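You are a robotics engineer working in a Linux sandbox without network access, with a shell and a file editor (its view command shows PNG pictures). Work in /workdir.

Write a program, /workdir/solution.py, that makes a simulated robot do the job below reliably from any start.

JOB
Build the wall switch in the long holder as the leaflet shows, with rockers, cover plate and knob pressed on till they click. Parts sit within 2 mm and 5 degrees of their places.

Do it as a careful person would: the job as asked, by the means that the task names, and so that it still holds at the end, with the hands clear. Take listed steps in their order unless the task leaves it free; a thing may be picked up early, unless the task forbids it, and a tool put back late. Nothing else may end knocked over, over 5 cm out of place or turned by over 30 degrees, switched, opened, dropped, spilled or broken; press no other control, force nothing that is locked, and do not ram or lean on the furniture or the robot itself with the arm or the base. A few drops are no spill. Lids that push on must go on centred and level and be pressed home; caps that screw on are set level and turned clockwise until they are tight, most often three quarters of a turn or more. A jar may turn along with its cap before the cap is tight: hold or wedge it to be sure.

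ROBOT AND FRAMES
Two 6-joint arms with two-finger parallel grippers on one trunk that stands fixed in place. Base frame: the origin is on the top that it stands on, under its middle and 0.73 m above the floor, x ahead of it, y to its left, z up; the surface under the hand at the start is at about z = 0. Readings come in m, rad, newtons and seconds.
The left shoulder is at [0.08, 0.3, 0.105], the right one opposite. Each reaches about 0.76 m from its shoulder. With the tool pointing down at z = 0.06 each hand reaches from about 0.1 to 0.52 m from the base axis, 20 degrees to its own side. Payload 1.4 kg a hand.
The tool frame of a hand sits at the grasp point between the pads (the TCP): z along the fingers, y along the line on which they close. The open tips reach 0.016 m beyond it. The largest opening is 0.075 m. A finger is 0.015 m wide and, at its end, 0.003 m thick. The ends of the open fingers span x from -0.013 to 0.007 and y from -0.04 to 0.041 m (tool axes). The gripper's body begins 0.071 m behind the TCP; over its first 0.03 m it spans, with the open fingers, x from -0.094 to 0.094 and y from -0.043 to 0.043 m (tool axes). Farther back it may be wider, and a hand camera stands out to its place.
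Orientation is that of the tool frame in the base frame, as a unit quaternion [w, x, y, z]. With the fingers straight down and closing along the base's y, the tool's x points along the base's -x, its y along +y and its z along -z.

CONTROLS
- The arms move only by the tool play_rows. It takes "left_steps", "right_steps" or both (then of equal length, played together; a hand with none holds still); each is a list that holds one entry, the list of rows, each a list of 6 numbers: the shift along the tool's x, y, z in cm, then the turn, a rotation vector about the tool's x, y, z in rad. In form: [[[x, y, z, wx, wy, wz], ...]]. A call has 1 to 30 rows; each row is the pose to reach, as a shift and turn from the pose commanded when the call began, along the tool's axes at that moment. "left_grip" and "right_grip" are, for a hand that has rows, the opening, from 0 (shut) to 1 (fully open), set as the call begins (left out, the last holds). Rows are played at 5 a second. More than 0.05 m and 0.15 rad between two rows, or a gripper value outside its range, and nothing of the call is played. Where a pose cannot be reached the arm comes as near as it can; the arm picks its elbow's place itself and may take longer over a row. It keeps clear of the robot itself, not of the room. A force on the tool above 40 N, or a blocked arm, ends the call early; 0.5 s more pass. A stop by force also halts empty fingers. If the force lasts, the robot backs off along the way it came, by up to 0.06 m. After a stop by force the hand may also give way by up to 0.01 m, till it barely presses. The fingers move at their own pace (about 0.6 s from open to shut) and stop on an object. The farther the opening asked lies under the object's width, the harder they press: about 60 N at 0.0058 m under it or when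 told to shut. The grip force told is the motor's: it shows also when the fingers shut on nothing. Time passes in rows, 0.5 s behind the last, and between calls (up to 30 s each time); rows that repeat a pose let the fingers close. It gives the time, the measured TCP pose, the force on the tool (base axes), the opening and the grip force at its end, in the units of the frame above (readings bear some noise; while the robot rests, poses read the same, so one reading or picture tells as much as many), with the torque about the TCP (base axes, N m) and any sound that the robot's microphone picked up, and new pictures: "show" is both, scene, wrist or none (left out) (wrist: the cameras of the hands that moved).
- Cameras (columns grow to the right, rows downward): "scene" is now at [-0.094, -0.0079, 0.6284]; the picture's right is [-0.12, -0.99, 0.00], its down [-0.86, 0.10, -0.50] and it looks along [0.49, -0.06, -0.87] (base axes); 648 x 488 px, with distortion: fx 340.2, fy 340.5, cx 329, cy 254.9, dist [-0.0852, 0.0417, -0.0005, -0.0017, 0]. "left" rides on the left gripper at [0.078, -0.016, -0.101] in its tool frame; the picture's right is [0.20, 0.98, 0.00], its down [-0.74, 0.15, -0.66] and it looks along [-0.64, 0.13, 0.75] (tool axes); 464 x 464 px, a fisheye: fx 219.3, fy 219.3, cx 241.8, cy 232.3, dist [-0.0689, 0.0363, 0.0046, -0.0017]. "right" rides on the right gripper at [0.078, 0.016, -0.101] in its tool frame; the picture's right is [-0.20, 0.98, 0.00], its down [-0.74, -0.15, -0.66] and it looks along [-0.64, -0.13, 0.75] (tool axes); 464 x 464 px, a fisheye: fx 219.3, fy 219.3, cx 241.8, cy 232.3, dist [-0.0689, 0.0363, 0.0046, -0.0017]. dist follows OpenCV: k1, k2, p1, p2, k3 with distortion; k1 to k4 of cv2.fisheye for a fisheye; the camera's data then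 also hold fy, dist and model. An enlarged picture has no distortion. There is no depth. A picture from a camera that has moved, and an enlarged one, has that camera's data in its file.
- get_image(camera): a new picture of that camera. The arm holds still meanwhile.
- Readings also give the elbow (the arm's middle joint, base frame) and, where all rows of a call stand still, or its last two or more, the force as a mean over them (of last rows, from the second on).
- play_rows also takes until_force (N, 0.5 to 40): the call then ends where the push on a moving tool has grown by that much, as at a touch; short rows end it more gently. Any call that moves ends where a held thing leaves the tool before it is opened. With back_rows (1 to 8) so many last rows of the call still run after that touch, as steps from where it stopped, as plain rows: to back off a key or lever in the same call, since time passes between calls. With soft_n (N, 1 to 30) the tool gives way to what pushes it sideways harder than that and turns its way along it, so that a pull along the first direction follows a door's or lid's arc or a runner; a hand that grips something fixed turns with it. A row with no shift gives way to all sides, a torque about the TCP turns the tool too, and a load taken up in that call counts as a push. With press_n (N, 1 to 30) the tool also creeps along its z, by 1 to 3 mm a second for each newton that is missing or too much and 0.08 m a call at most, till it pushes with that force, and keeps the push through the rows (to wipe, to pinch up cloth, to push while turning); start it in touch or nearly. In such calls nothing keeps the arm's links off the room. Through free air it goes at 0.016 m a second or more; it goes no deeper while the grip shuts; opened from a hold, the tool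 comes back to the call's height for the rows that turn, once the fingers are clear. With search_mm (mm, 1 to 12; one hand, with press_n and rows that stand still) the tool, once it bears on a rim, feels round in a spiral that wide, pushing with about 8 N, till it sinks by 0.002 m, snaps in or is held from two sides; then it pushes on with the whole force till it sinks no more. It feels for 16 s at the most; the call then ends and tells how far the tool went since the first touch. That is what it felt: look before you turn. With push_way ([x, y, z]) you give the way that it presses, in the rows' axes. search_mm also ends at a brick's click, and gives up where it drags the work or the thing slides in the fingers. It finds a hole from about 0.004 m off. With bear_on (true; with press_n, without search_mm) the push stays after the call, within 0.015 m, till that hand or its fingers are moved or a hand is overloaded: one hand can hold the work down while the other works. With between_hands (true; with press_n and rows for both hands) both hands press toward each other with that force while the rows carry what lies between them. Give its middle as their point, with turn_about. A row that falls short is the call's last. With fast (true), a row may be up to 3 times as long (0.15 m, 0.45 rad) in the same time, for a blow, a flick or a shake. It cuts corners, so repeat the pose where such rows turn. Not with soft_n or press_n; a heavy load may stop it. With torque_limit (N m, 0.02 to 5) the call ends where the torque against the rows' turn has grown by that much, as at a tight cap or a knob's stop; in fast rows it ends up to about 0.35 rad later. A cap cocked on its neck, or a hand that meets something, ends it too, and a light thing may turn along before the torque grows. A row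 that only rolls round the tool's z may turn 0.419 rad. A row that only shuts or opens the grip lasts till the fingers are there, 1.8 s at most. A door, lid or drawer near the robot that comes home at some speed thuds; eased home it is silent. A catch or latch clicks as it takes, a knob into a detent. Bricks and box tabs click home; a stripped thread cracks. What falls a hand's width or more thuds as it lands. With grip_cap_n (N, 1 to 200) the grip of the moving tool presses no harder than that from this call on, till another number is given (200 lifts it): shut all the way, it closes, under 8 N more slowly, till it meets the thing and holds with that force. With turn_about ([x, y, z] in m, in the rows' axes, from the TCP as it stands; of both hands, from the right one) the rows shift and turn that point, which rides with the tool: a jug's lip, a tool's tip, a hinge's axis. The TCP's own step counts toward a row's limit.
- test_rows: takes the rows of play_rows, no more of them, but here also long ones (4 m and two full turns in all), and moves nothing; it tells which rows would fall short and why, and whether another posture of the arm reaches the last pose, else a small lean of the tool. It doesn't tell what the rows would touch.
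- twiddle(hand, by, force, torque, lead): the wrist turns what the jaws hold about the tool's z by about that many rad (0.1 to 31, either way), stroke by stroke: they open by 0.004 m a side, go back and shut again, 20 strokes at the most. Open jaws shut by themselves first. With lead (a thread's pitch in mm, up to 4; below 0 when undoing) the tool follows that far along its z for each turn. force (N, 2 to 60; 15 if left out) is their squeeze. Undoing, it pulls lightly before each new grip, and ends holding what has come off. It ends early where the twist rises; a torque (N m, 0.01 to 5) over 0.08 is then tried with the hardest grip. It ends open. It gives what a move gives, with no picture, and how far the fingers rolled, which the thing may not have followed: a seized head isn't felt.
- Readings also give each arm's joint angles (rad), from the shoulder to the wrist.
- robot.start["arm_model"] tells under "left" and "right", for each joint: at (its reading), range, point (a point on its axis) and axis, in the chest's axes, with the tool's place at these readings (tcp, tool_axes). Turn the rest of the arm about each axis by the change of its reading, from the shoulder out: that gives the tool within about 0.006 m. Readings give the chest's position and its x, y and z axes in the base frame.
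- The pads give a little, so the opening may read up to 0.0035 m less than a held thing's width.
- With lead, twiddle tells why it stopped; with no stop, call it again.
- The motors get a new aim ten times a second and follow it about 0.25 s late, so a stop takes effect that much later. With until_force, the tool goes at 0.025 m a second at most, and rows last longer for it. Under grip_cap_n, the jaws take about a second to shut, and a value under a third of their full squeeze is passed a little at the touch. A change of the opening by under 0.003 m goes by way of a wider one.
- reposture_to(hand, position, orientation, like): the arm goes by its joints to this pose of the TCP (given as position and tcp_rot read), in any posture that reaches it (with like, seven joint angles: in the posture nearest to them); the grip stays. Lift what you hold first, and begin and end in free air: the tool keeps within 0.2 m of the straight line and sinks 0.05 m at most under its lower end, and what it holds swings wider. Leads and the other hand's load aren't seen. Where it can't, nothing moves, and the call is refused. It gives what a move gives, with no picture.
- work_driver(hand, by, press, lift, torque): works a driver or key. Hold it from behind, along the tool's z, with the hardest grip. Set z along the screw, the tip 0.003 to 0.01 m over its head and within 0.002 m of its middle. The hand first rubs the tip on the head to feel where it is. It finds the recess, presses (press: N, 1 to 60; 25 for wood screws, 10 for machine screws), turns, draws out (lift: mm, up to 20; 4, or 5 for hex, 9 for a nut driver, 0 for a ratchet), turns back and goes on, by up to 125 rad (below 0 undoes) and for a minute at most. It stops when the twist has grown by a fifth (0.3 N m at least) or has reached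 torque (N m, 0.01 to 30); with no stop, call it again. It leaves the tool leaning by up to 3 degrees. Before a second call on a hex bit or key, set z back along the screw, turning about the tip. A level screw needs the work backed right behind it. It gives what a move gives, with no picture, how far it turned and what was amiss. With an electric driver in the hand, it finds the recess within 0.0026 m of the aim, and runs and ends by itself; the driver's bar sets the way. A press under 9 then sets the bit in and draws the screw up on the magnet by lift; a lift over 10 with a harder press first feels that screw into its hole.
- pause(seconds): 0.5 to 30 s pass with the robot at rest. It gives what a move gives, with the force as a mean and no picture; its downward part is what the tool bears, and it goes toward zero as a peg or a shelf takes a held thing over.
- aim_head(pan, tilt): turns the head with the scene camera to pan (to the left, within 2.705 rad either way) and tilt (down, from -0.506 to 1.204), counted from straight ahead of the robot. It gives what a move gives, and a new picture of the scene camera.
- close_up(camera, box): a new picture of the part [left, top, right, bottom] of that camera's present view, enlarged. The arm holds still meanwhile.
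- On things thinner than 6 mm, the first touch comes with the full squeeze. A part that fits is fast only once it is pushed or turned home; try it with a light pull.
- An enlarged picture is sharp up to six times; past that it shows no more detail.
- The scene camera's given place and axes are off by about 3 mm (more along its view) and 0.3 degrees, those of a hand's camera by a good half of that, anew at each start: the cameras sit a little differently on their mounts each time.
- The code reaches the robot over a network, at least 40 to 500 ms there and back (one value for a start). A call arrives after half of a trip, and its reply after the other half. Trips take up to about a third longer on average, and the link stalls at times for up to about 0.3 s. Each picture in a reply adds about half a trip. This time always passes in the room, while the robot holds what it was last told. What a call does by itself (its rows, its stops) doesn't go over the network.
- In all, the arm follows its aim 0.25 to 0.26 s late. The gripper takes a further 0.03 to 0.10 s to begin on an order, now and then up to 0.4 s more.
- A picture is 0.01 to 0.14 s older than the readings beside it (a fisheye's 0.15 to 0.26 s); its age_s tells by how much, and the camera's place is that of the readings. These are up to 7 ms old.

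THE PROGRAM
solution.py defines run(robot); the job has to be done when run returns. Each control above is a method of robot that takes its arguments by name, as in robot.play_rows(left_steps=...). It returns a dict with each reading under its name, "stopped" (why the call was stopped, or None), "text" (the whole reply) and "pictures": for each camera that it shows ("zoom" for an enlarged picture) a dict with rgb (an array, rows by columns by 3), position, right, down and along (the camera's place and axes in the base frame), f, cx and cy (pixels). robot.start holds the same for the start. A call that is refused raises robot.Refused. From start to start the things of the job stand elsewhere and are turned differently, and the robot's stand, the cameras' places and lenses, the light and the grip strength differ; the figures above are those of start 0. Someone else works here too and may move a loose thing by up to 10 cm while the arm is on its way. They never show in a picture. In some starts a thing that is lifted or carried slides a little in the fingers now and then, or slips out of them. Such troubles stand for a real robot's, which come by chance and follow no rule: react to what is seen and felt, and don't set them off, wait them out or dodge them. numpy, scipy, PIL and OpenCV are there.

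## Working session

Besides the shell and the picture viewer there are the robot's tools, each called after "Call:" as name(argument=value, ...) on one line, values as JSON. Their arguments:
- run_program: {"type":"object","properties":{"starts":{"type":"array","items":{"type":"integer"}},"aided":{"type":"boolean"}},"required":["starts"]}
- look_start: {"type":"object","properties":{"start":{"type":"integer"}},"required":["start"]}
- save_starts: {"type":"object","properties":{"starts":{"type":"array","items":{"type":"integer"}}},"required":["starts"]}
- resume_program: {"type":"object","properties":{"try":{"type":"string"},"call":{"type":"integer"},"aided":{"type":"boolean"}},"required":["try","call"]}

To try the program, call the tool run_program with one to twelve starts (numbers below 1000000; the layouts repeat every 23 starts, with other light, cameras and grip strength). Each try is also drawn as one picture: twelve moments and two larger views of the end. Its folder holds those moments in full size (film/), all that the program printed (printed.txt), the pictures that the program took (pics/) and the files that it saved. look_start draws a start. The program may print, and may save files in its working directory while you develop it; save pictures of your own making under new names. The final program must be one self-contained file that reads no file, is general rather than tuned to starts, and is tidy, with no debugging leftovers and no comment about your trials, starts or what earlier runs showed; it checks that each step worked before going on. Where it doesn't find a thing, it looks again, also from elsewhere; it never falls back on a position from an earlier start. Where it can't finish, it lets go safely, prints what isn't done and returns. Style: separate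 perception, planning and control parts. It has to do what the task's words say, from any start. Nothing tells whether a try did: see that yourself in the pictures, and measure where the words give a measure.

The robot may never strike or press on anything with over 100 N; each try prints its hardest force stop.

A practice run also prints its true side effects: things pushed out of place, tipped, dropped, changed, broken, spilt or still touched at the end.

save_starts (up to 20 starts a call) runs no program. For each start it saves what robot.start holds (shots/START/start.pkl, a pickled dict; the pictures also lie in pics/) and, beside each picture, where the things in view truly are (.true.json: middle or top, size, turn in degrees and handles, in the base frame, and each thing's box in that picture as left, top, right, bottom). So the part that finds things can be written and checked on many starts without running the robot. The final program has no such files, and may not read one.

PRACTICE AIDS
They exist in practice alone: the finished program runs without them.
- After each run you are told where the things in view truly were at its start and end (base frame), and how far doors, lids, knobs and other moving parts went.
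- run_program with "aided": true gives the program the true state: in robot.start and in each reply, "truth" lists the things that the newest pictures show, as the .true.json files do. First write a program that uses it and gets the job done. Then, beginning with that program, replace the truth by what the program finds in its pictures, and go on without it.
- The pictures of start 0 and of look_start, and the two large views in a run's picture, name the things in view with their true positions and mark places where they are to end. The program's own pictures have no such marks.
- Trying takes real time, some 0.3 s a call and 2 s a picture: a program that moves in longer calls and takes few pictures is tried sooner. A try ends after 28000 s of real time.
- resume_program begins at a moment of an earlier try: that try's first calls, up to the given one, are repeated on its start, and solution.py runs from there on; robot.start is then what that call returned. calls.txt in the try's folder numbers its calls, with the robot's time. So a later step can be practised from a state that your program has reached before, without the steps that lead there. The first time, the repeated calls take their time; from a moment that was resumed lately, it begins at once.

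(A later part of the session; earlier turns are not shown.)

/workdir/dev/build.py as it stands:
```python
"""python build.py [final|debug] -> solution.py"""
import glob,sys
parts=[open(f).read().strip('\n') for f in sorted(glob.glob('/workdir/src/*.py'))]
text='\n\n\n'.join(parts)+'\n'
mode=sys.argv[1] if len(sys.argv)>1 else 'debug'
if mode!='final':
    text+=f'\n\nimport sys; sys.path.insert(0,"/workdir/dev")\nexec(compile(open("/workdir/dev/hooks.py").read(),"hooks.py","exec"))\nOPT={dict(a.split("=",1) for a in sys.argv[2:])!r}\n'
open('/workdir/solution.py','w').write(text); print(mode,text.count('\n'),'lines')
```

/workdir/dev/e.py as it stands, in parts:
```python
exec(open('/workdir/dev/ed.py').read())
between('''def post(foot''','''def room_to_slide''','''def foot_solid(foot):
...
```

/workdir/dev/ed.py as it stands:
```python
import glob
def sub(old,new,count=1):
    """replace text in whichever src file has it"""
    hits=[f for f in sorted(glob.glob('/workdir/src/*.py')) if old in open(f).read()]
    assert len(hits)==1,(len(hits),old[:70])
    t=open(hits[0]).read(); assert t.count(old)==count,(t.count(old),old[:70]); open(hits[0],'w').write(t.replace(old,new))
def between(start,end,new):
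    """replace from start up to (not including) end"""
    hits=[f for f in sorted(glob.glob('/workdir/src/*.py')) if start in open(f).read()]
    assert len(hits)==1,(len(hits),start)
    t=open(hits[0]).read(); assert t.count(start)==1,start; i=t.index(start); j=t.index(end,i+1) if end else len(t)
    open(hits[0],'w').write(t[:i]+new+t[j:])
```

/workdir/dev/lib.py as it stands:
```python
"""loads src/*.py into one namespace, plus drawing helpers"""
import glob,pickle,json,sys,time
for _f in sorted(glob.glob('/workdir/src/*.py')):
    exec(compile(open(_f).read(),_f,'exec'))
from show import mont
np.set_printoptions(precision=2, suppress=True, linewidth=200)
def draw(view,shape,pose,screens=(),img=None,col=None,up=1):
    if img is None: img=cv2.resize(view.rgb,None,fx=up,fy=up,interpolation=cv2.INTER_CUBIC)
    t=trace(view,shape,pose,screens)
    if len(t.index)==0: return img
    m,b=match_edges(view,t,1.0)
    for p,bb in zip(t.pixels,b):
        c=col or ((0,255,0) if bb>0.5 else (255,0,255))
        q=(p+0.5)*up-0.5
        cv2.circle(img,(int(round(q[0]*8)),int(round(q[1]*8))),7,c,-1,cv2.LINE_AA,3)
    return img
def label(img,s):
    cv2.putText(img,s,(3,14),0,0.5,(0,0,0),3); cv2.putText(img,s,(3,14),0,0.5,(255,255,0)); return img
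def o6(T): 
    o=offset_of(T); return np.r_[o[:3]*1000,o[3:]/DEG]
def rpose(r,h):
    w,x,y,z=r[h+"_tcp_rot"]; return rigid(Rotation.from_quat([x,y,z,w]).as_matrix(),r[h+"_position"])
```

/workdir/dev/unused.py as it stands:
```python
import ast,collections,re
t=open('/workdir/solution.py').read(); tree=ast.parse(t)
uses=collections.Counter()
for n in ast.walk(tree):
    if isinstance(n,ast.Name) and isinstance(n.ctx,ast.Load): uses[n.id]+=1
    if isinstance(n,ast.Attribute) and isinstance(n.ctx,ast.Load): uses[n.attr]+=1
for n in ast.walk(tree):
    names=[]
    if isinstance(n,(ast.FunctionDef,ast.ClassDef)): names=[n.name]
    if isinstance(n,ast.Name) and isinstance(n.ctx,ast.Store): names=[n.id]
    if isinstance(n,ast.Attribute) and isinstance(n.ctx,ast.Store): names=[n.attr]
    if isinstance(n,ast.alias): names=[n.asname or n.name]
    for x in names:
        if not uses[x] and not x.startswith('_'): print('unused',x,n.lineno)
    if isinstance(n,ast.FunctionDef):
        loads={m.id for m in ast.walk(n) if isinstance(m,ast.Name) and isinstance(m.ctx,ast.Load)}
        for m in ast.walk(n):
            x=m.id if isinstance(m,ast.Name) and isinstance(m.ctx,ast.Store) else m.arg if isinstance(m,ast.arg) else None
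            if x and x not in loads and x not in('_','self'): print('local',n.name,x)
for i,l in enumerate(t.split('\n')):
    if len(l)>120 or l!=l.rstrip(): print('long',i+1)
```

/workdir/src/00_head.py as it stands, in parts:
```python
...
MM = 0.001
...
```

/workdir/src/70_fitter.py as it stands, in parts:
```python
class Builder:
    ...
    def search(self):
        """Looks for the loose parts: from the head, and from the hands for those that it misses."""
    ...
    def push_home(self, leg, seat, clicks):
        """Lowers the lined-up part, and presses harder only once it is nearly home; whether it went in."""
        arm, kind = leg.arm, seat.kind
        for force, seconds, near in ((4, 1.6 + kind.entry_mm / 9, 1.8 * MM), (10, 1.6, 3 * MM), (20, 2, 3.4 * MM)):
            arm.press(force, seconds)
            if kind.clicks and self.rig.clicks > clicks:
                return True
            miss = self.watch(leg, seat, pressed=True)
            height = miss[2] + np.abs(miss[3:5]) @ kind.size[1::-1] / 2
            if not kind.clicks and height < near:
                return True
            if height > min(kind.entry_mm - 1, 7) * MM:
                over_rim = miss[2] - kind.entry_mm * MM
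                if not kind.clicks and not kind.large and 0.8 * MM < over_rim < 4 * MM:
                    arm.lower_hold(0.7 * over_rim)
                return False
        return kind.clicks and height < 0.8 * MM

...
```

View /workdir/dev/m.png

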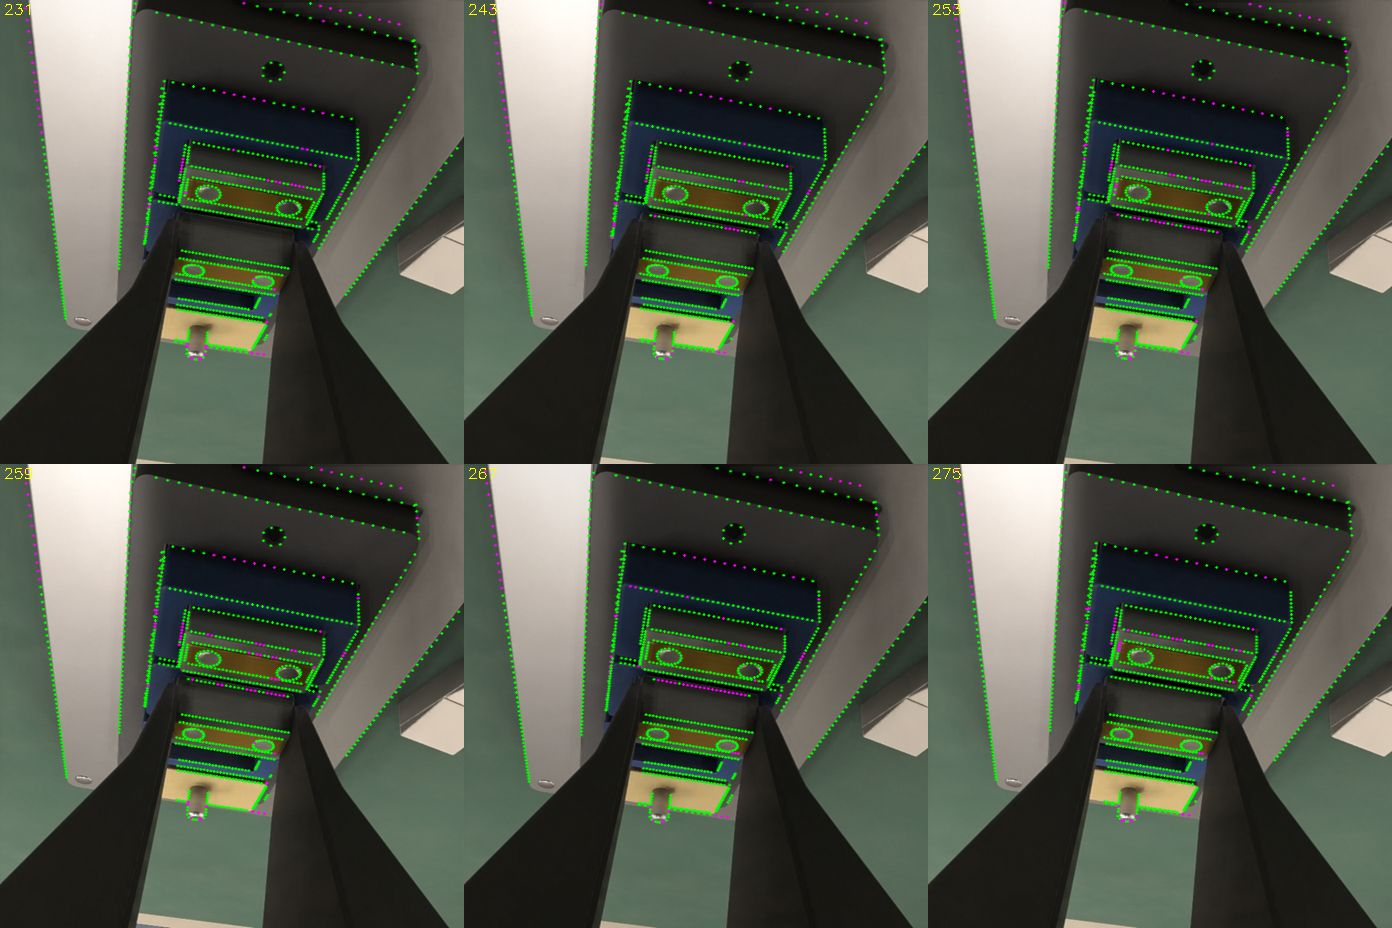

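```bash
cd /workdir && cat > dev/t66.py <<'EOF'
import glob,re,collections
tot=collections.Counter()
for f in sorted(glob.glob('runs/02[3-6]_*/log.txt')+glob.glob('runs/03[45]_*/log.txt')):
    L=open(f).read().split('\n'); seq=[]
    for i,l in enumerate(L):
        if ' LEG ' in l: lean=re.search(r'lean (\S+)',l); lean=lean and lean[1]
        if ' PUSH ' in l:
            name=' '.join(l.split()[3:-1]); ok=l.endswith('True'); tot[name,ok]+=1
            m=re.search(r'miss \[([^\]]*)\]',L[i-1]); seq.append((m and ' '.join(m[1].split()[:3]),ok))
            if ok:
                if len(seq)>1: print(f[5:-8],name,lean,seq)
                seq=[]
print(tot)
EOF
python dev/t66.py | cut -c1-250
```

```text
023_start58 switch body -0 [('-0.1 -0.7 7.4', False), ('-0.4 0.6 7.2', False), ('-0.6 0. -0.1', True)]
023_start58 contact slider 16 [('-1. 0.4 4.8', False), ('-0.2 0.3 1.3', True)]
023_start59 switch body 8 [('-0.9 0.1 9.5', False), ('-0.1 0. 0.5', True)]
023_start59 cover plate -0 [('0.2 0.4 19.5', False), (None, True)]
023_start59 dimmer knob -0 [('0.3 0.6 10.6', False), ('-1. -0.2 4.7', False), ('-1.4 -0.3 5.1', False), ('-0.7 -0.1 5.5', False), ('0.1 -0.2 4.4', False), ('-0.5 -0. 4.8', False), ('-1. -0.1 5.3', False), ('0. 0.2 4.1', False), (None, True)]
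023_start60 cover plate 8 [('-0.2 0.2 8.5', False), (None, True)]
023_start61 dimmer module 22 [('-0.1 0.5 8.2', False), ('-0.6 -0.2 0.1', True)]
023_start61 contact slider -0 [('-1.1 -0.5 5.3', False), ('0.5 0.1 0.6', True)]
023_start61 dimmer knob -0 [('-0.2 0.3 4.7', False), ('0.4 0.5 4.5', False), ('-0.6 0.1 4.6', False), ('0.5 0.3 4.1', False), ('-0.3 0.9 4.4', False), ('-0.1 -0. 4.1', False), ('-0.6 0.5 4.', False), ('-0.5 0.5 4.', False), ('-1.4 0.4 4.2', False), (
023_start62 switch frame -0 [('0.7 0. 2.7', False), ('0.2 0.6 0.7', True)]
023_start67 switch body -0 [('1.1 -0.6 7.6', False), ('-0.8 0.3 -1.2', True)]
023_start67 contact slider -0 [('0.1 1.5 4.7', False), ('1. 0.1 4.6', False), ('-0.1 -0.1 -0.4', True)]
023_start68 switch frame -0 [('-0.3 0.2 3.6', False), ('-0.1 -0.2 0.2', True)]
023_start68 contact slider -0 [('0. 0.5 4.9', False), ('-0.3 -0.1 4.9', False), ('-0.7 0.3 4.8', False), ('1.4 0.2 5.8', False), ('-0.3 0.7 5.', False), ('-0.5 -0.1 4.9', False), ('-0.6 -0.5 2.3', True)]
025_start82 contact slider -0 [('0. 0.7 7.', False), ('-0.4 -0. 1.', True)]
025_start82 white rocker 16 [('-0.7 0.1 9.4', False), (None, True)]
025_start83 cover plate 8 [('-0.2 -0.2 22.4', False), (None, True)]
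025_start85 dimmer knob 8 [('0.4 0.6 10.', False), ('0.4 0.6 10.', False), (None, True)]
025_start86 dimmer knob 16 [('-1.2 0.9 9.7', False), (None, True)]
025_start87 contact slider 8 [('-0.8 0.4 5.8', False), ('-0.4 0.4 0.4', True)]
025_start88 cover plate -0 [('0. 0.7 22.7', False), (None, True)]
025_start89 cover plate -0 [('-0.6 0.1 19.2', False), (None, True)]
025_start90 switch body -0 [('-0. 0.9 7.5', False), ('-0.2 -0.1 -0.4', True)]
025_start90 contact slider -0 [('-0.1 -0.5 4.', False), ('-0. -0. 1.7', True)]
025_start91 cover plate -0 [('-0.6 0. 19.1', False), (None, True)]
025_start94 switch body -0 [('-0.4 1.7 9.4', False), ('0.4 0.3 0.4', True)]
025_start94 red rocker -0 [('2.5 1.2 3.6', False), (None, True)]
026_start101 contact slider 22 [('0.5 1.5 5.6', False), ('-0.3 0.7 2.5', True)]
026_start101 cover plate 22 [('-1.1 0. 18.9', False), (None, True)]
026_start102 contact slider 8 [('-0.1 0.4 6.6', False), ('0. 0.5 0.8', True)]
026_start104 switch frame -0 [('0.8 -0. 2.4', False), ('0.5 0.1 0.3', True)]
026_start104 switch body -0 [('-0.1 -0.5 7.7', False), ('-0. -0.6 7.8', False), ('-0.1 0.4 -0.4', True)]
026_start93 cover plate -0 [('-0.5 -0.2 22.3', False), (None, True)]
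026_start95 cover plate -0 [('0.2 0.3 21.1', False), (None, True)]
026_start97 cover plate -0 [('-0.5 0.5 18.8', False), (None, True)]
026_start98 cover plate -0 [('-0.2 0.8 15.1', False), (None, True)]
034_start106 cover plate 8 [('-0.8 0.3 18.8', False), (None, True)]
034_start110 cover plate -0 [('-1. 0.3 6.5', False), (None, True)]
034_start111 cover plate -0 [('0.7 0.6 23.3', False), (None, True)]
034_start114 contact slider 16 [('0.4 -0. 6.1', False), ('0. 0.3 0.7', True)]
034_start125 switch body -0 [('0.5 0.6 8.', False), ('-0. 0.4 7.2', False), ('-0.6 0.4 -0.1', True)]
034_start125 white rocker -0 [('1.1 0.2 5.6', False), (None, True)]
035_start117 contact slider -0 [('0.3 0.8 4.', False), ('-0.1 0.6 -0.3', True)]
035_start118 switch body -0 [('-0.2 0.6 8.', False), ('-0.3 0.7 8.2', False), ('-0.1 -0.2 -0.1', True)]
035_start118 cover plate -0 [('0.1 0.7 19.4', False), (None, True)]
035_start121 switch body 16 [('0.7 0.1 8.5', False), ('-1.3 0.5 -0.3', True)]
035_start124 contact slider -0 [('0.1 1. 3.9', False), ('0.4 0.1 3.9', False), ('0.6 0.5 3.9', False), ('0.3 0.8 4.1', False), ('0.3 1.4 4.', False), ('0.9 -0. 4.', False), ('-0.9 0.2 1.', True)]
035_start124 cover plate -0 [('0.1 1.1 22.5', False), ('-0. 0. 18.7', False), (None, True)]
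035_start126 cover plate 16 [('-0.6 0.1 18.7', False), (None, True)]
035_start127 switch frame -0 [('0.7 0.2 2.9', False), ('0.5 -0.2 2.4', False), ('-0.1 -0.1 1.', True)]
035_start127 contact slider 16 [('-0.3 0.4 4.3', False), ('-0. -0. 4.2', False), ('-1.6 0.3 4.2', False), ('0.5 0.5 0.9', True)]
Counter({('switch body', True): 175, ('contact slider', True): 171, ('white rocker', True): 114, ('switch frame', True): 59, ('dimmer module', True): 57, ('red rocker', True): 57, ('cover plate', True): 57, ('dimmer knob', True): 57, ('contact slider
```

```bash
cd /workdir && export OMP_NUM_THREADS=1 OPENBLAS_NUM_THREADS=1 && python - <<'EOF'
exec(open('dev/ed.py').read())
sub("0.8 * MM < over_rim < 4 * MM:","0.7 * MM < abs(over_rim) < 4 * MM:")
EOF
python dev/build.py final && python dev/unused.py; (python dev/plan_all.py 0 2 4 8 12 > /tmp/a.txt 2>&1 & python dev/plan_all.py 1 3 5 9 20 > /tmp/b.txt 2>&1; wait); cat /tmp/a.txt /tmp/b.txt | cut -c1-250; cp -r src snap/s11; python dev/build.py debug
```

```text
final 2506 lines
unused run 2497
unused warmth 371
0 5s r h body@148,-259 t180 ln-0 o56 c7.7 RELAY[220.   0.  30.] | r rocker@211,-345 t180 ln-0 o56 c3.3
2 11s r module@544,-181 t180 ln-0 o56 c4.9 RELAY[260.  20.   0.] | r slider@169,-280 t180 ln-0 o44 c7.2 RELAY[260.  20.  30.] | r rocker@614,-282 t90 ln32 o39 c8.3 RELAY[280.  20.  60.]
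4 8s l h body@36,-170 t-90 ln-0 o31 c11.5 RELAY[ 220.    0. -150.]
8 2s r  frame@109,-72 t0 ln-0 o70 c1.8
12 22s r  frame@9,-191 t0 ln-0 o70 c7.2 RELAY[ 240. -360.  180.] | r h body@605,-208 t86 ln11 o38 c9.3 RELAY[300. -40. 120.] | r module@144,-254 t90 ln-12 o38 c7.5 RELAY[300. -60.  60.] | l slider@128,-72 t-0 ln16 o44 c2.3
1 8s l  frame@176,229 t180 ln-0 o70 c5.6 RELAY[140. -60. -60.] | r rocker@198,-199 t-90 ln-0 o39 c3.5 RELAY[220.   0.   0.]
3 2s 
5 8s r module@432,-145 t180 ln22 o56 c3.1 | l slider@153,270 t-90 ln-22 o29 c6.6 RELAY[220.   0.  90.] | r rocker@369,-195 t180 ln-0 o56 c3.5 RELAY[220.   0.   0.]
9 3s l slider@393,-82 t180 ln22 o44 c2.6 | r slider@432,-246 t180 ln22 o44 c2.6 | l  plate@168,176 t0 ln-0 o75 c1.9
20 5s r rocker@149,-211 t-90 ln-0 o39 c5.4 RELAY[240. -40.   0.] | r rocker@118,-9 t180 ln16 o56 c2.2
debug 2511 lines
```

Call:
run_program(starts=[128,129,130,131,132,133,134,135,136,137,138,139])

```text
start 128: the program ran to its end; ended at 619 s after 332 calls; force stops 0; side effects: none; picture: runs/036_start128/film.png
truly, at the start (base frame, m): switch frame middle [0.24, 0.355, 0.006], turned 24.0 degrees; switch body middle [0.213, 0.079, 0.01], turned 15.0 degrees; contact slider middle [0.229, 0.144, 0.006], turned 131.0 degrees; switch body middle [0.218, -0.019, 0.01], turned -167.0 degrees; contact slider middle [0.216, -0.109, 0.006], turned -149.0 degrees; switch body middle [0.413, -0.282, 0.01], turned 60.0 degrees; contact slider middle [0.301, -0.176, 0.006], turned -96.0 degrees; dimmer module middle [0.132, -0.124, 0.015], turned -171.0 degrees; red rocker middle [0.319, -0.27, 0.006], turned 64.0 degrees; white rocker middle [0.359, 0.223, 0.006], turned 147.0 degrees; white rocker middle [0.213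, -0.246, 0.006], turned 73.0 degrees; cover plate middle [0.387, 0.335, 0.004], turned 82.0 degrees; dimmer knob middle [0.414, 0.111, 0.008], turned 103.0 degrees; contact deck middle [0.37, -0.37, 0.008], turned -85.0 degrees; contact deck middle [0.465, -0.37, 0.008], turned -96.0 degrees; wall switch leaflet middle [0.562, 0.204, 0.133], turned -92.0 degrees
truly, at the end (base frame, m): switch frame middle [0.315, 0.095, 0.017], turned -90.0 degrees; switch body middle [0.314, 0.108, 0.024], turned -90.0 degrees; dimmer module middle [0.315, 0.058, 0.029], turned 90.0 degrees; red rocker middle [0.314, 0.133, 0.039], turned 89.0 degrees; white rocker middle [0.314, 0.108, 0.039], turned 91.0 degrees; white rocker middle [0.315, 0.083, 0.039], turned 90.0 degrees; cover plate middle [0.315, 0.095, 0.027], turned 90.0 degrees; dimmer knob middle [0.315, 0.058, 0.042], turned 133.0 degrees; rear plate middle [0.275, -0.49, 0.041], turned -86.0 degrees; contact deck middle [0.275, -0.37, 0.008], turned -93.0 degrees; front plate middle [0.37, -0.49, 0.009], turned -95.0 degrees; contact deck middle [0.37, -0.37, 0.008], turned -85.0 degrees; marking plate middle [0.465, -0.49, 0.004], turned -83.0 degrees; contact deck middle [0.465, -0.37, 0.008], turned -96.0 degrees
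The wall switch is built.

start 129: the program ran to its end; ended at 669 s after 317 calls; force stops 0; side effects: none; picture: runs/036_start129/film.png
truly, at the start (base frame, m): switch frame middle [0.263, 0.203, 0.006], turned -89.0 degrees; switch body middle [0.186, 0.166, 0.01], turned 57.0 degrees; contact slider middle [0.174, 0.064, 0.006], turned 159.0 degrees; switch body middle [0.18, -0.047, 0.01], turned -23.0 degrees; contact slider middle [0.219, 0.013, 0.006], turned -44.0 degrees; switch body middle [0.291, -0.136, 0.01], turned -55.0 degrees; contact slider middle [0.439, -0.25, 0.006], turned -97.0 degrees; dimmer module middle [0.328, -0.208, 0.015], turned 138.0 degrees; red rocker middle [0.44, -0.082, 0.006], turned -32.0 degrees; white rocker middle [0.366, -0.146, 0.006], turned -152.0 degrees; white rocker middle [0.346, -0.287, 0.006], turned 100.0 degrees; cover plate middle [0.384, 0.154, 0.004], turned -26.0 degrees; dimmer knob middle [0.177, 0.022, 0.008], turned 99.0 degrees; contact deck middle [0.37, -0.47, 0.008], turned -85.0 degrees; contact deck middle [0.465, -0.47, 0.008], turned -96.0 degrees; contact deck middle [0.275, -0.47, 0.008], turned -93.0 degrees
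truly, at the end (base frame, m): switch frame middle [0.315, -0.005, 0.017], turned -90.0 degrees; switch body middle [0.316, -0.017, 0.024], turned 90.0 degrees; dimmer module middle [0.316, -0.042, 0.029], turned -90.0 degrees; red rocker middle [0.316, 0.033, 0.039], turned 90.0 degrees; white rocker middle [0.316, -0.017, 0.039], turned -90.0 degrees; white rocker middle [0.315, 0.008, 0.039], turned -90.0 degrees; cover plate middle [0.315, -0.005, 0.027], turned -90.0 degrees; dimmer knob middle [0.316, -0.042, 0.042], turned 8.0 degrees; contact deck middle [0.275, -0.47, 0.008], turned -93.0 degrees; rear plate middle [0.275, -0.59, 0.041], turned -86.0 degrees; contact deck middle [0.37, -0.47, 0.008], turned -85.0 degrees; front plate middle [0.37, -0.59, 0.009], turned -95.0 degrees; contact deck middle [0.465, -0.47, 0.008], turned -96.0 degrees; marking plate middle [0.465, -0.59, 0.004], turned -83.0 degrees
The wall switch is built.

start 130: the program ran to its end; ended at 743 s after 384 calls; force stops 0; side effects: none; picture: runs/036_start130/film.png
truly, at the start (base frame, m): switch frame middle [0.187, 0.405, 0.006], turned 31.0 degrees; switch body middle [0.186, 0.127, 0.01], turned 78.0 degrees; contact slider middle [0.198, 0.318, 0.006], turned 3.0 degrees; switch body middle [0.145, -0.13, 0.01], turned -87.0 degrees; contact slider middle [0.249, 0.05, 0.006], turned -156.0 degrees; switch body middle [0.434, 0.247, 0.01], turned 93.0 degrees; contact slider middle [0.171, -0.066, 0.006], turned -100.0 degrees; dimmer module middle [0.452, -0.105, 0.015], turned 113.0 degrees; red rocker middle [0.352, 0.003, 0.006], turned 2.0 degrees; white rocker middle [0.356, 0.072, 0.006], turned 91.0 degrees; white rocker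 middle [0.429, 0.095, 0.006], turned -160.0 degrees; cover plate middle [0.364, 0.413, 0.004], turned 101.0 degrees; dimmer knob middle [0.289, -0.119, 0.008], turned -3.0 degrees; contact deck middle [0.37, -0.27, 0.008], turned -85.0 degrees; contact deck middle [0.465, -0.27, 0.008], turned -96.0 degrees; front plate middle [0.37, -0.39, 0.009], turned -95.0 degrees
truly, at the end (base frame, m): switch frame middle [0.315, 0.195, 0.017], turned 90.0 degrees; switch body middle [0.315, 0.232, 0.024], turned -89.0 degrees; dimmer module middle [0.316, 0.157, 0.029], turned 90.0 degrees; red rocker middle [0.315, 0.232, 0.039], turned 89.0 degrees; white rocker middle [0.315, 0.208, 0.039], turned -90.0 degrees; white rocker middle [0.315, 0.182, 0.039], turned 90.0 degrees; cover plate middle [0.315, 0.195, 0.027], turned -90.0 degrees; dimmer knob middle [0.316, 0.157, 0.042], turned 25.0 degrees; rear plate middle [0.275, -0.39, 0.041], turned -86.0 degrees; contact deck middle [0.275, -0.27, 0.008], turned -93.0 degrees; front plate middle [0.37, -0.39, 0.009], turned -95.0 degrees; contact deck middle [0.37, -0.27, 0.008], turned -85.0 degrees; marking plate middle [0.465, -0.39, 0.004], turned -83.0 degrees; flat spindle middle [0.455, -0.68, 0.048], turned -90.0 degrees
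The wall switch is built.

start 131: the program ran to its end; ended at 764 s after 381 calls; force stops 0; side effects: none; picture: runs/036_start131/film.png
truly, at the start (base frame, m): switch frame middle [0.198, 0.376, 0.006], turned 89.0 degrees; switch body middle [0.142, 0.22, 0.01], turned -111.0 degrees; contact slider middle [0.281, 0.062, 0.006], turned -43.0 degrees; switch body middle [0.38, -0.181, 0.01], turned 150.0 degrees; contact slider middle [0.33, 0.056, 0.006], turned -93.0 degrees; switch body middle [0.098, -0.034, 0.01], turned 53.0 degrees; contact slider middle [0.279, 0.349, 0.006], turned -14.0 degrees; dimmer module middle [0.219, -0.122, 0.015], turned -88.0 degrees; red rocker middle [0.098, 0.094, 0.006], turned 141.0 degrees; white rocker middle [0.27, -0.186, 0.006], turned 82.0 degrees; white rocker middle [0.18, 0.153, 0.006], turned -108.0 degrees; cover plate middle [0.294, 0.525, 0.004], turned -95.0 degrees; dimmer knob middle [0.425, 0.052, 0.008], turned -112.0 degrees; contact deck middle [0.37, -0.27, 0.008], turned -85.0 degrees; contact deck middle [0.465, -0.27, 0.008], turned -96.0 degrees; front plate middle [0.37, -0.39, 0.009], turned -95.0 degrees
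truly, at the end (base frame, m): switch frame middle [0.315, 0.195, 0.017], turned 90.0 degrees; switch body middle [0.314, 0.183, 0.024], turned 90.0 degrees; contact slider middle [0.314, 0.208, 0.034], turned 180.0 degrees; contact slider middle [0.314, 0.183, 0.034], turned 0.0 degrees; contact slider middle [0.314, 0.233, 0.034], turned 0.0 degrees; dimmer module middle [0.314, 0.157, 0.029], turned -90.0 degrees; red rocker middle [0.314, 0.233, 0.039], turned -91.0 degrees; white rocker middle [0.314, 0.183, 0.039], turned 89.0 degrees; white rocker middle [0.314, 0.208, 0.039], turned 89.0 degrees; cover plate middle [0.315, 0.195, 0.027], turned -90.0 degrees; dimmer knob middle [0.314, 0.157, 0.042], turned -110.0 degrees; rear plate middle [0.275, -0.39, 0.041], turned -86.0 degrees; contact deck middle [0.275, -0.27, 0.008], turned -93.0 degrees; front plate middle [0.37, -0.39, 0.009], turned -95.0 degrees; contact deck middle [0.37, -0.27, 0.008], turned -85.0 degrees; marking plate middle [0.465, -0.39, 0.004], turned -83.0 degrees
The wall switch is built.

start 132: the program ran to its end; ended at 756 s after 326 calls; force stops 0; side effects: none; picture: runs/036_start132/film.png
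truly, at the start (base frame, m): switch frame middle [0.301, 0.341, 0.006], turned 83.0 degrees; switch body middle [0.173, -0.08, 0.01], turned 131.0 degrees; contact slider middle [0.373, 0.006, 0.006], turned -42.0 degrees; switch body middle [0.302, -0.154, 0.01], turned -27.0 degrees; contact slider middle [0.409, -0.207, 0.006], turned -82.0 degrees; switch body middle [0.432, -0.152, 0.01], turned 62.0 degrees; contact slider middle [0.419, 0.053, 0.006], turned -90.0 degrees; dimmer module middle [0.403, 0.116, 0.015], turned -178.0 degrees; red rocker middle [0.232, -0.037, 0.006], turned -170.0 degrees; white rocker middle [0.194, -0.138, 0.006], turned -5.0 degrees; white rocker middle [0.431, -0.039, 0.006], turned -60.0 degrees; cover plate middle [0.196, 0.198, 0.004], turned 67.0 degrees; dimmer knob middle [0.356, -0.119, 0.008], turned 139.0 degrees; contact deck middle [0.37, -0.32, 0.008], turned -85.0 degrees; contact deck middle [0.465, -0.32, 0.008], turned -96.0 degrees; contact deck middle [0.275, -0.32, 0.008], turned -93.0 degrees
truly, at the end (base frame, m): switch frame middle [0.315, 0.145, 0.017], turned 90.0 degrees; contact slider middle [0.316, 0.183, 0.034], turned 180.0 degrees; switch body middle [0.315, 0.133, 0.024], turned 90.0 degrees; contact slider middle [0.315, 0.158, 0.034], turned 180.0 degrees; dimmer module middle [0.315, 0.108, 0.029], turned 90.0 degrees; red rocker middle [0.315, 0.183, 0.039], turned 90.0 degrees; white rocker middle [0.315, 0.158, 0.039], turned 90.0 degrees; white rocker middle [0.315, 0.133, 0.039], turned -89.0 degrees; cover plate middle [0.315, 0.145, 0.027], turned 90.0 degrees; dimmer knob middle [0.315, 0.108, 0.042], turned -71.0 degrees; rear plate middle [0.275, -0.44, 0.041], turned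 -86.0 degrees; contact deck middle [0.275, -0.32, 0.008], turned -93.0 degrees; front plate middle [0.37, -0.44, 0.009], turned -95.0 degrees; contact deck middle [0.37, -0.32, 0.008], turned -85.0 degrees; marking plate middle [0.465, -0.44, 0.004], turned -83.0 degrees; contact deck middle [0.465, -0.32, 0.008], turned -96.0 degrees
The wall switch is built.

start 133: the program ran to its end; ended at 647 s after 383 calls; force stops 0; side effects: none; picture: runs/036_start133/film.png
truly, at the start (base frame, m): switch frame middle [0.223, 0.241, 0.006], turned 102.0 degrees; switch body middle [0.322, -0.193, 0.01], turned 160.0 degrees; contact slider middle [0.399, -0.204, 0.006], turned 52.0 degrees; switch body middle [0.184, 0.117, 0.01], turned 117.0 degrees; contact slider middle [0.367, -0.36, 0.006], turned 146.0 degrees; switch body middle [0.207, -0.315, 0.01], turned 35.0 degrees; contact slider middle [0.113, -0.036, 0.006], turned 52.0 degrees; dimmer module middle [0.473, -0.384, 0.015], turned -99.0 degrees; red rocker middle [0.404, -0.092, 0.006], turned -29.0 degrees; white rocker middle [0.227, -0.237, 0.006], turned -52.0 degrees; white rocker middle [0.363, -0.287, 0.006], turned 69.0 degrees; cover plate middle [0.371, 0.304, 0.004], turned -172.0 degrees; dimmer knob middle [0.239, 0.089, 0.008], turned 114.0 degrees; contact deck middle [0.37, -0.47, 0.008], turned -85.0 degrees; contact deck middle [0.465, -0.47, 0.008], turned -96.0 degrees; contact deck middle [0.275, -0.47, 0.008], turned -93.0 degrees
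truly, at the end (base frame, m): switch frame middle [0.315, -0.005, 0.017], turned 90.0 degrees; switch body middle [0.315, -0.017, 0.024], turned -90.0 degrees; dimmer module middle [0.315, -0.042, 0.029], turned 90.0 degrees; red rocker middle [0.315, 0.033, 0.039], turned 90.0 degrees; white rocker middle [0.314, 0.008, 0.039], turned 89.0 degrees; white rocker middle [0.315, -0.017, 0.039], turned -91.0 degrees; cover plate middle [0.315, -0.005, 0.027], turned 90.0 degrees; dimmer knob middle [0.315, -0.042, 0.042], turned -128.0 degrees; contact deck middle [0.275, -0.47, 0.008], turned -93.0 degrees; rear plate middle [0.275, -0.59, 0.041], turned -86.0 degrees; contact deck middle [0.37, -0.47, 0.008], turned -85.0 degrees; front plate middle [0.37, -0.59, 0.009], turned -95.0 degrees; contact deck middle [0.465, -0.47, 0.008], turned -96.0 degrees; marking plate middle [0.465, -0.59, 0.004], turned -83.0 degrees
The wall switch is built.

start 134: the program ran to its end; ended at 932 s after 409 calls; force stops 0; side effects: none; picture: runs/036_start134/film.png
truly, at the start (base frame, m): switch frame middle [0.2, 0.485, 0.006], turned -31.0 degrees; switch body middle [0.45, 0.246, 0.01], turned -140.0 degrees; contact slider middle [0.104, -0.013, 0.006], turned 21.0 degrees; switch body middle [0.567, -0.103, 0.01], turned -123.0 degrees; contact slider middle [0.224, 0.139, 0.006], turned -84.0 degrees; switch body middle [0.45, 0.128, 0.01], turned -24.0 degrees; contact slider middle [0.327, -0.177, 0.006], turned -146.0 degrees; dimmer module middle [0.111, 0.039, 0.015], turned -124.0 degrees; red rocker middle [0.206, 0.291, 0.006], turned -100.0 degrees; white rocker middle [0.33, 0.02, 0.006], turned 72.0 degrees; white rocker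 middle [0.399, 0.232, 0.006], turned 8.0 degrees; cover plate middle [0.355, 0.505, 0.004], turned -133.0 degrees; dimmer knob middle [0.226, -0.087, 0.008], turned 173.0 degrees; contact deck middle [0.37, -0.27, 0.008], turned -85.0 degrees; contact deck middle [0.465, -0.27, 0.008], turned -96.0 degrees; front plate middle [0.37, -0.39, 0.009], turned -95.0 degrees
truly, at the end (base frame, m): switch frame middle [0.315, 0.195, 0.017], turned 90.0 degrees; switch body middle [0.315, 0.208, 0.024], turned 90.0 degrees; switch body middle [0.316, 0.183, 0.024], turned 90.0 degrees; switch body middle [0.315, 0.233, 0.024], turned 90.0 degrees; dimmer module middle [0.316, 0.158, 0.029], turned -90.0 degrees; red rocker middle [0.315, 0.233, 0.039], turned 90.0 degrees; white rocker middle [0.316, 0.183, 0.039], turned 90.0 degrees; white rocker middle [0.315, 0.208, 0.039], turned 90.0 degrees; cover plate middle [0.315, 0.195, 0.027], turned -90.0 degrees; dimmer knob middle [0.316, 0.158, 0.042], turned -96.0 degrees; rear plate middle [0.275, -0.39, 0.041], turned -86.0 degrees; contact deck middle [0.275, -0.27, 0.008], turned -93.0 degrees; front plate middle [0.37, -0.39, 0.009], turned -95.0 degrees; marking plate middle [0.465, -0.39, 0.004], turned -83.0 degrees; flat spindle middle [0.455, -0.68, 0.048], turned -90.0 degrees
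switch frame: the left arm was stopped: stopped in row 12 (left hand): the held thing left the tool; the commanded pose is now the measured one
The wall switch is built.

start 135: the program ran to its end; ended at 650 s after 343 calls; force stops 0; side effects: none; picture: runs/036_start135/film.png
truly, at the start (base frame, m): switch frame middle [0.161, 0.079, 0.006], turned -7.0 degrees; switch body middle [0.2, -0.166, 0.01], turned -163.0 degrees; contact slider middle [0.406, 0.175, 0.006], turned -173.0 degrees; switch body middle [0.35, -0.054, 0.01], turned 27.0 degrees; contact slider middle [0.426, 0.027, 0.006], turned 73.0 degrees; switch body middle [0.432, -0.202, 0.01], turned 49.0 degrees; contact slider middle [0.353, -0.219, 0.006], turned -158.0 degrees; dimmer module middle [0.253, -0.058, 0.015], turned 11.0 degrees; red rocker middle [0.149, -0.211, 0.006], turned 16.0 degrees; white rocker middle [0.118, -0.009, 0.006], turned 65.0 degrees; white rocker middle [0.42, 0.127, 0.006], turned -57.0 degrees; cover plate middle [0.353, 0.303, 0.004], turned 147.0 degrees; dimmer knob middle [0.178, -0.005, 0.008], turned 100.0 degrees; contact deck middle [0.37, -0.37, 0.008], turned -85.0 degrees; contact deck middle [0.465, -0.37, 0.008], turned -96.0 degrees; contact deck middle [0.275, -0.37, 0.008], turned -93.0 degrees
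truly, at the end (base frame, m): switch frame middle [0.315, 0.095, 0.017], turned -90.0 degrees; switch body middle [0.315, 0.107, 0.024], turned -90.0 degrees; contact slider middle [0.315, 0.132, 0.034], turned -179.0 degrees; contact slider middle [0.315, 0.107, 0.034], turned 0.0 degrees; dimmer module middle [0.315, 0.057, 0.029], turned 91.0 degrees; red rocker middle [0.315, 0.132, 0.039], turned -89.0 degrees; white rocker middle [0.315, 0.082, 0.039], turned 90.0 degrees; white rocker middle [0.315, 0.107, 0.039], turned -89.0 degrees; cover plate middle [0.315, 0.095, 0.027], turned 90.0 degrees; dimmer knob middle [0.315, 0.057, 0.042], turned -165.0 degrees; rear plate middle [0.275, -0.49, 0.041], turned -86.0 degrees; contact deck middle [0.275, -0.37, 0.008], turned -93.0 degrees; front plate middle [0.37, -0.49, 0.009], turned -95.0 degrees; contact deck middle [0.37, -0.37, 0.008], turned -85.0 degrees; marking plate middle [0.465, -0.49, 0.004], turned -83.0 degrees; contact deck middle [0.465, -0.37, 0.008], turned -96.0 degrees
The wall switch is built.

start 136: the program ran to its end; ended at 1108 s after 433 calls; force stops 0; side effects: none; picture: runs/036_start136/film.png
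truly, at the start (base frame, m): switch frame middle [0.093, 0.093, 0.006], turned -179.0 degrees; switch body middle [0.452, -0.449, 0.01], turned 79.0 degrees; contact slider middle [0.155, -0.044, 0.006], turned -99.0 degrees; switch body middle [0.214, -0.014, 0.01], turned -145.0 degrees; contact slider middle [0.409, -0.327, 0.006], turned -72.0 degrees; dimmer module middle [0.299, -0.371, 0.015], turned 8.0 degrees; red rocker middle [0.317, -0.252, 0.006], turned 85.0 degrees; white rocker middle [0.243, -0.209, 0.006], turned -158.0 degrees; white rocker middle [0.16, -0.217, 0.006], turned -138.0 degrees; cover plate middle [0.374, 0.183, 0.004], turned -135.0 degrees; dimmer knob middle [0.205, -0.135, 0.008], turned -27.0 degrees; wall switch leaflet middle [0.568, -0.122, 0.133], turned -85.0 degrees; contact deck middle [0.37, -0.57, 0.008], turned -85.0 degrees; contact deck middle [0.465, -0.57, 0.008], turned -96.0 degrees; contact deck middle [0.275, -0.57, 0.008], turned -93.0 degrees; front plate middle [0.37, -0.69, 0.009], turned -95.0 degrees
truly, at the end (base frame, m): switch frame middle [0.315, -0.105, 0.017], turned -90.0 degrees; switch body middle [0.314, -0.068, 0.024], turned -90.0 degrees; contact slider middle [0.314, -0.068, 0.034], turned -180.0 degrees; switch body middle [0.315, -0.118, 0.024], turned 90.0 degrees; contact slider middle [0.131, -0.358, 0.006], turned 48.0 degrees; switch body middle [0.315, -0.093, 0.024], turned -90.0 degrees; contact slider middle [0.315, -0.093, 0.034], turned 0.0 degrees; dimmer module middle [0.315, -0.143, 0.029], turned 90.0 degrees; red rocker middle [0.317, -0.252, 0.006], turned 85.0 degrees; white rocker middle [0.243, -0.209, 0.006], turned -158.0 degrees; white rocker middle [0.16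, -0.217, 0.006], turned -138.0 degrees; cover plate middle [0.374, 0.183, 0.004], turned -135.0 degrees; dimmer knob middle [0.205, -0.135, 0.008], turned -27.0 degrees; contact deck middle [0.275, -0.57, 0.008], turned -93.0 degrees; rear plate middle [0.275, -0.69, 0.041], turned -86.0 degrees; contact deck middle [0.37, -0.57, 0.008], turned -85.0 degrees
switch frame: the right arm was stopped: stopped in row 4 (right hand): the held thing left the tool; the commanded pose is now the measured one
dimmer module: the dimmer module is not where it was seen
Stopped: the contact slider could not be fitted.
Not fitted: contact slider, red rocker, white rocker, white rocker, cover plate, dimmer knob

start 137: the program ran to its end; ended at 1149 s after 461 calls; force stops 0; side effects: none; picture: runs/036_start137/film.png
truly, at the start (base frame, m): switch frame middle [0.232, 0.34, 0.006], turned -25.0 degrees; switch body middle [0.205, 0.082, 0.01], turned 16.0 degrees; contact slider middle [0.203, 0.011, 0.006], turned 76.0 degrees; switch body middle [0.107, 0.055, 0.01], turned -71.0 degrees; contact slider middle [0.315, 0.008, 0.006], turned -155.0 degrees; switch body middle [0.527, -0.075, 0.01], turned -104.0 degrees; contact slider middle [0.347, -0.086, 0.006], turned 33.0 degrees; dimmer module middle [0.171, 0.142, 0.015], turned -159.0 degrees; red rocker middle [0.292, -0.201, 0.006], turned -105.0 degrees; white rocker middle [0.283, -0.092, 0.006], turned -108.0 degrees; white rocker middle [0.445, 0.017, 0.006], turned 170.0 degrees; cover plate middle [0.385, 0.419, 0.004], turned -52.0 degrees; dimmer knob middle [0.1, -0.117, 0.008], turned -3.0 degrees; contact deck middle [0.37, -0.32, 0.008], turned -85.0 degrees; contact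 deck middle [0.465, -0.32, 0.008], turned -96.0 degrees; contact deck middle [0.275, -0.32, 0.008], turned -93.0 degrees
truly, at the end (base frame, m): switch frame middle [0.315, 0.145, 0.017], turned -90.0 degrees; switch body middle [0.314, 0.158, 0.024], turned -90.0 degrees; contact slider middle [0.314, 0.182, 0.034], turned 0.0 degrees; switch body middle [0.314, 0.132, 0.024], turned -90.0 degrees; dimmer module middle [0.315, 0.108, 0.029], turned -90.0 degrees; red rocker middle [0.314, 0.183, 0.039], turned -90.0 degrees; white rocker middle [0.314, 0.158, 0.039], turned -89.0 degrees; white rocker middle [0.314, 0.132, 0.039], turned 91.0 degrees; cover plate middle [0.315, 0.145, 0.027], turned -90.0 degrees; dimmer knob middle [0.315, 0.108, 0.042], turned 88.0 degrees; rear plate middle [0.275, -0.44, 0.041], turned -86.0 degrees; contact deck middle [0.275, -0.32, 0.008], turned -93.0 degrees; front plate middle [0.37, -0.44, 0.009], turned -95.0 degrees; contact deck middle [0.37, -0.32, 0.008], turned -85.0 degrees; marking plate middle [0.465, -0.44, 0.004], turned -83.0 degrees; contact deck middle [0.465, -0.32, 0.008], turned -96.0 degrees
switch frame: the left arm was stopped: stopped in row 7 (left hand): the held thing left the tool; the commanded pose is now the measured one
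switch frame: the switch frame is not where it was seen
switch frame: the left arm was stopped: stopped in row 8 (left hand): the held thing left the tool; the commanded pose is now the measured one
The wall switch is built.

start 138: the program ran to its end; ended at 687 s after 384 calls; force stops 0; side effects: none; picture: runs/036_start138/film.png
truly, at the start (base frame, m): switch frame middle [0.132, 0.119, 0.006], turned -91.0 degrees; switch body middle [0.206, -0.08, 0.01], turned -129.0 degrees; contact slider middle [0.205, -0.167, 0.006], turned 99.0 degrees; switch body middle [0.237, 0.099, 0.01], turned 144.0 degrees; contact slider middle [0.431, -0.345, 0.006], turned 171.0 degrees; switch body middle [0.148, -0.259, 0.01], turned -5.0 degrees; contact slider middle [0.422, -0.102, 0.006], turned -59.0 degrees; dimmer module middle [0.408, 0.064, 0.015], turned 163.0 degrees; red rocker middle [0.323, -0.252, 0.006], turned 119.0 degrees; white rocker middle [0.399, -0.242, 0.006], turned 116.0 degrees; white rocker middle [0.211, -0.345, 0.006], turned 20.0 degrees; cover plate middle [0.363, 0.182, 0.004], turned 81.0 degrees; dimmer knob middle [0.332, -0.178, 0.008], turned 77.0 degrees; contact deck middle [0.37, -0.47, 0.008], turned -85.0 degrees; contact deck middle [0.465, -0.47, 0.008], turned -96.0 degrees; contact deck middle [0.275, -0.47, 0.008], turned -93.0 degrees
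truly, at the end (base frame, m): switch frame middle [0.315, -0.005, 0.017], turned -90.0 degrees; switch body middle [0.315, 0.032, 0.024], turned 90.0 degrees; switch body middle [0.315, -0.017, 0.024], turned 90.0 degrees; contact slider middle [0.314, -0.017, 0.034], turned 0.0 degrees; dimmer module middle [0.315, -0.042, 0.029], turned 90.0 degrees; red rocker middle [0.315, 0.032, 0.039], turned -90.0 degrees; white rocker middle [0.315, 0.007, 0.039], turned -90.0 degrees; white rocker middle [0.315, -0.017, 0.039], turned 89.0 degrees; cover plate middle [0.315, -0.005, 0.027], turned 90.0 degrees; dimmer knob middle [0.315, -0.042, 0.042], turned -101.0 degrees; contact deck middle [0.275, -0.47, 0.008], turned -93.0 degrees; rear plate middle [0.275, -0.59, 0.041], turned -86.0 degrees; contact deck middle [0.37, -0.47, 0.008], turned -85.0 degrees; front plate middle [0.37, -0.59, 0.009], turned -95.0 degrees; contact deck middle [0.465, -0.47, 0.008], turned -96.0 degrees; marking plate middle [0.465, -0.59, 0.004], turned -83.0 degrees
switch frame: the switch frame is not where it was seen
The wall switch is built.

start 139: the program ran to its end; ended at 887 s after 408 calls; force stops 0; side effects: none; picture: runs/036_start139/film.png
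truly, at the start (base frame, m): switch frame middle [0.176, 0.229, 0.006], turned -11.0 degrees; switch body middle [0.4, -0.168, 0.01], turned 124.0 degrees; contact slider middle [0.198, 0.014, 0.006], turned -135.0 degrees; switch body middle [0.333, -0.034, 0.01], turned -63.0 degrees; contact slider middle [0.31, -0.256, 0.006], turned 89.0 degrees; switch body middle [0.142, 0.057, 0.01], turned 52.0 degrees; contact slider middle [0.293, -0.102, 0.006], turned 117.0 degrees; dimmer module middle [0.483, -0.24, 0.015], turned -107.0 degrees; red rocker middle [0.222, 0.072, 0.006], turned 20.0 degrees; white rocker middle [0.198, -0.199, 0.006], turned -140.0 degrees; white rocker middle [0.45, 0.008, 0.006], turned -178.0 degrees; cover plate middle [0.348, 0.311, 0.004], turned -91.0 degrees; dimmer knob middle [0.235, -0.09, 0.008], turned 19.0 degrees; contact deck middle [0.37, -0.37, 0.008], turned -85.0 degrees; contact deck middle [0.465, -0.37, 0.008], turned -96.0 degrees; contact deck middle [0.275, -0.37, 0.008], turned -93.0 degrees
truly, at the end (base frame, m): switch frame middle [0.315, 0.095, 0.017], turned -90.0 degrees; switch body middle [0.314, 0.107, 0.024], turned -90.0 degrees; switch body middle [0.315, 0.132, 0.024], turned -90.0 degrees; dimmer module middle [0.314, 0.058, 0.029], turned -90.0 degrees; red rocker middle [0.315, 0.132, 0.039], turned 90.0 degrees; white rocker middle [0.315, 0.082, 0.039], turned 91.0 degrees; white rocker middle [0.314, 0.107, 0.039], turned 90.0 degrees; cover plate middle [0.315, 0.095, 0.027], turned -90.0 degrees; dimmer knob middle [0.314, 0.058, 0.042], turned 109.0 degrees; rear plate middle [0.275, -0.49, 0.041], turned -86.0 degrees; contact deck middle [0.275, -0.37, 0.008], turned -93.0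 degrees; front plate middle [0.37, -0.49, 0.009], turned -95.0 degrees; contact deck middle [0.37, -0.37, 0.008], turned -85.0 degrees; marking plate middle [0.465, -0.49, 0.004], turned -83.0 degrees; contact deck middle [0.465, -0.37, 0.008], turned -96.0 degrees
The wall switch is built.
```

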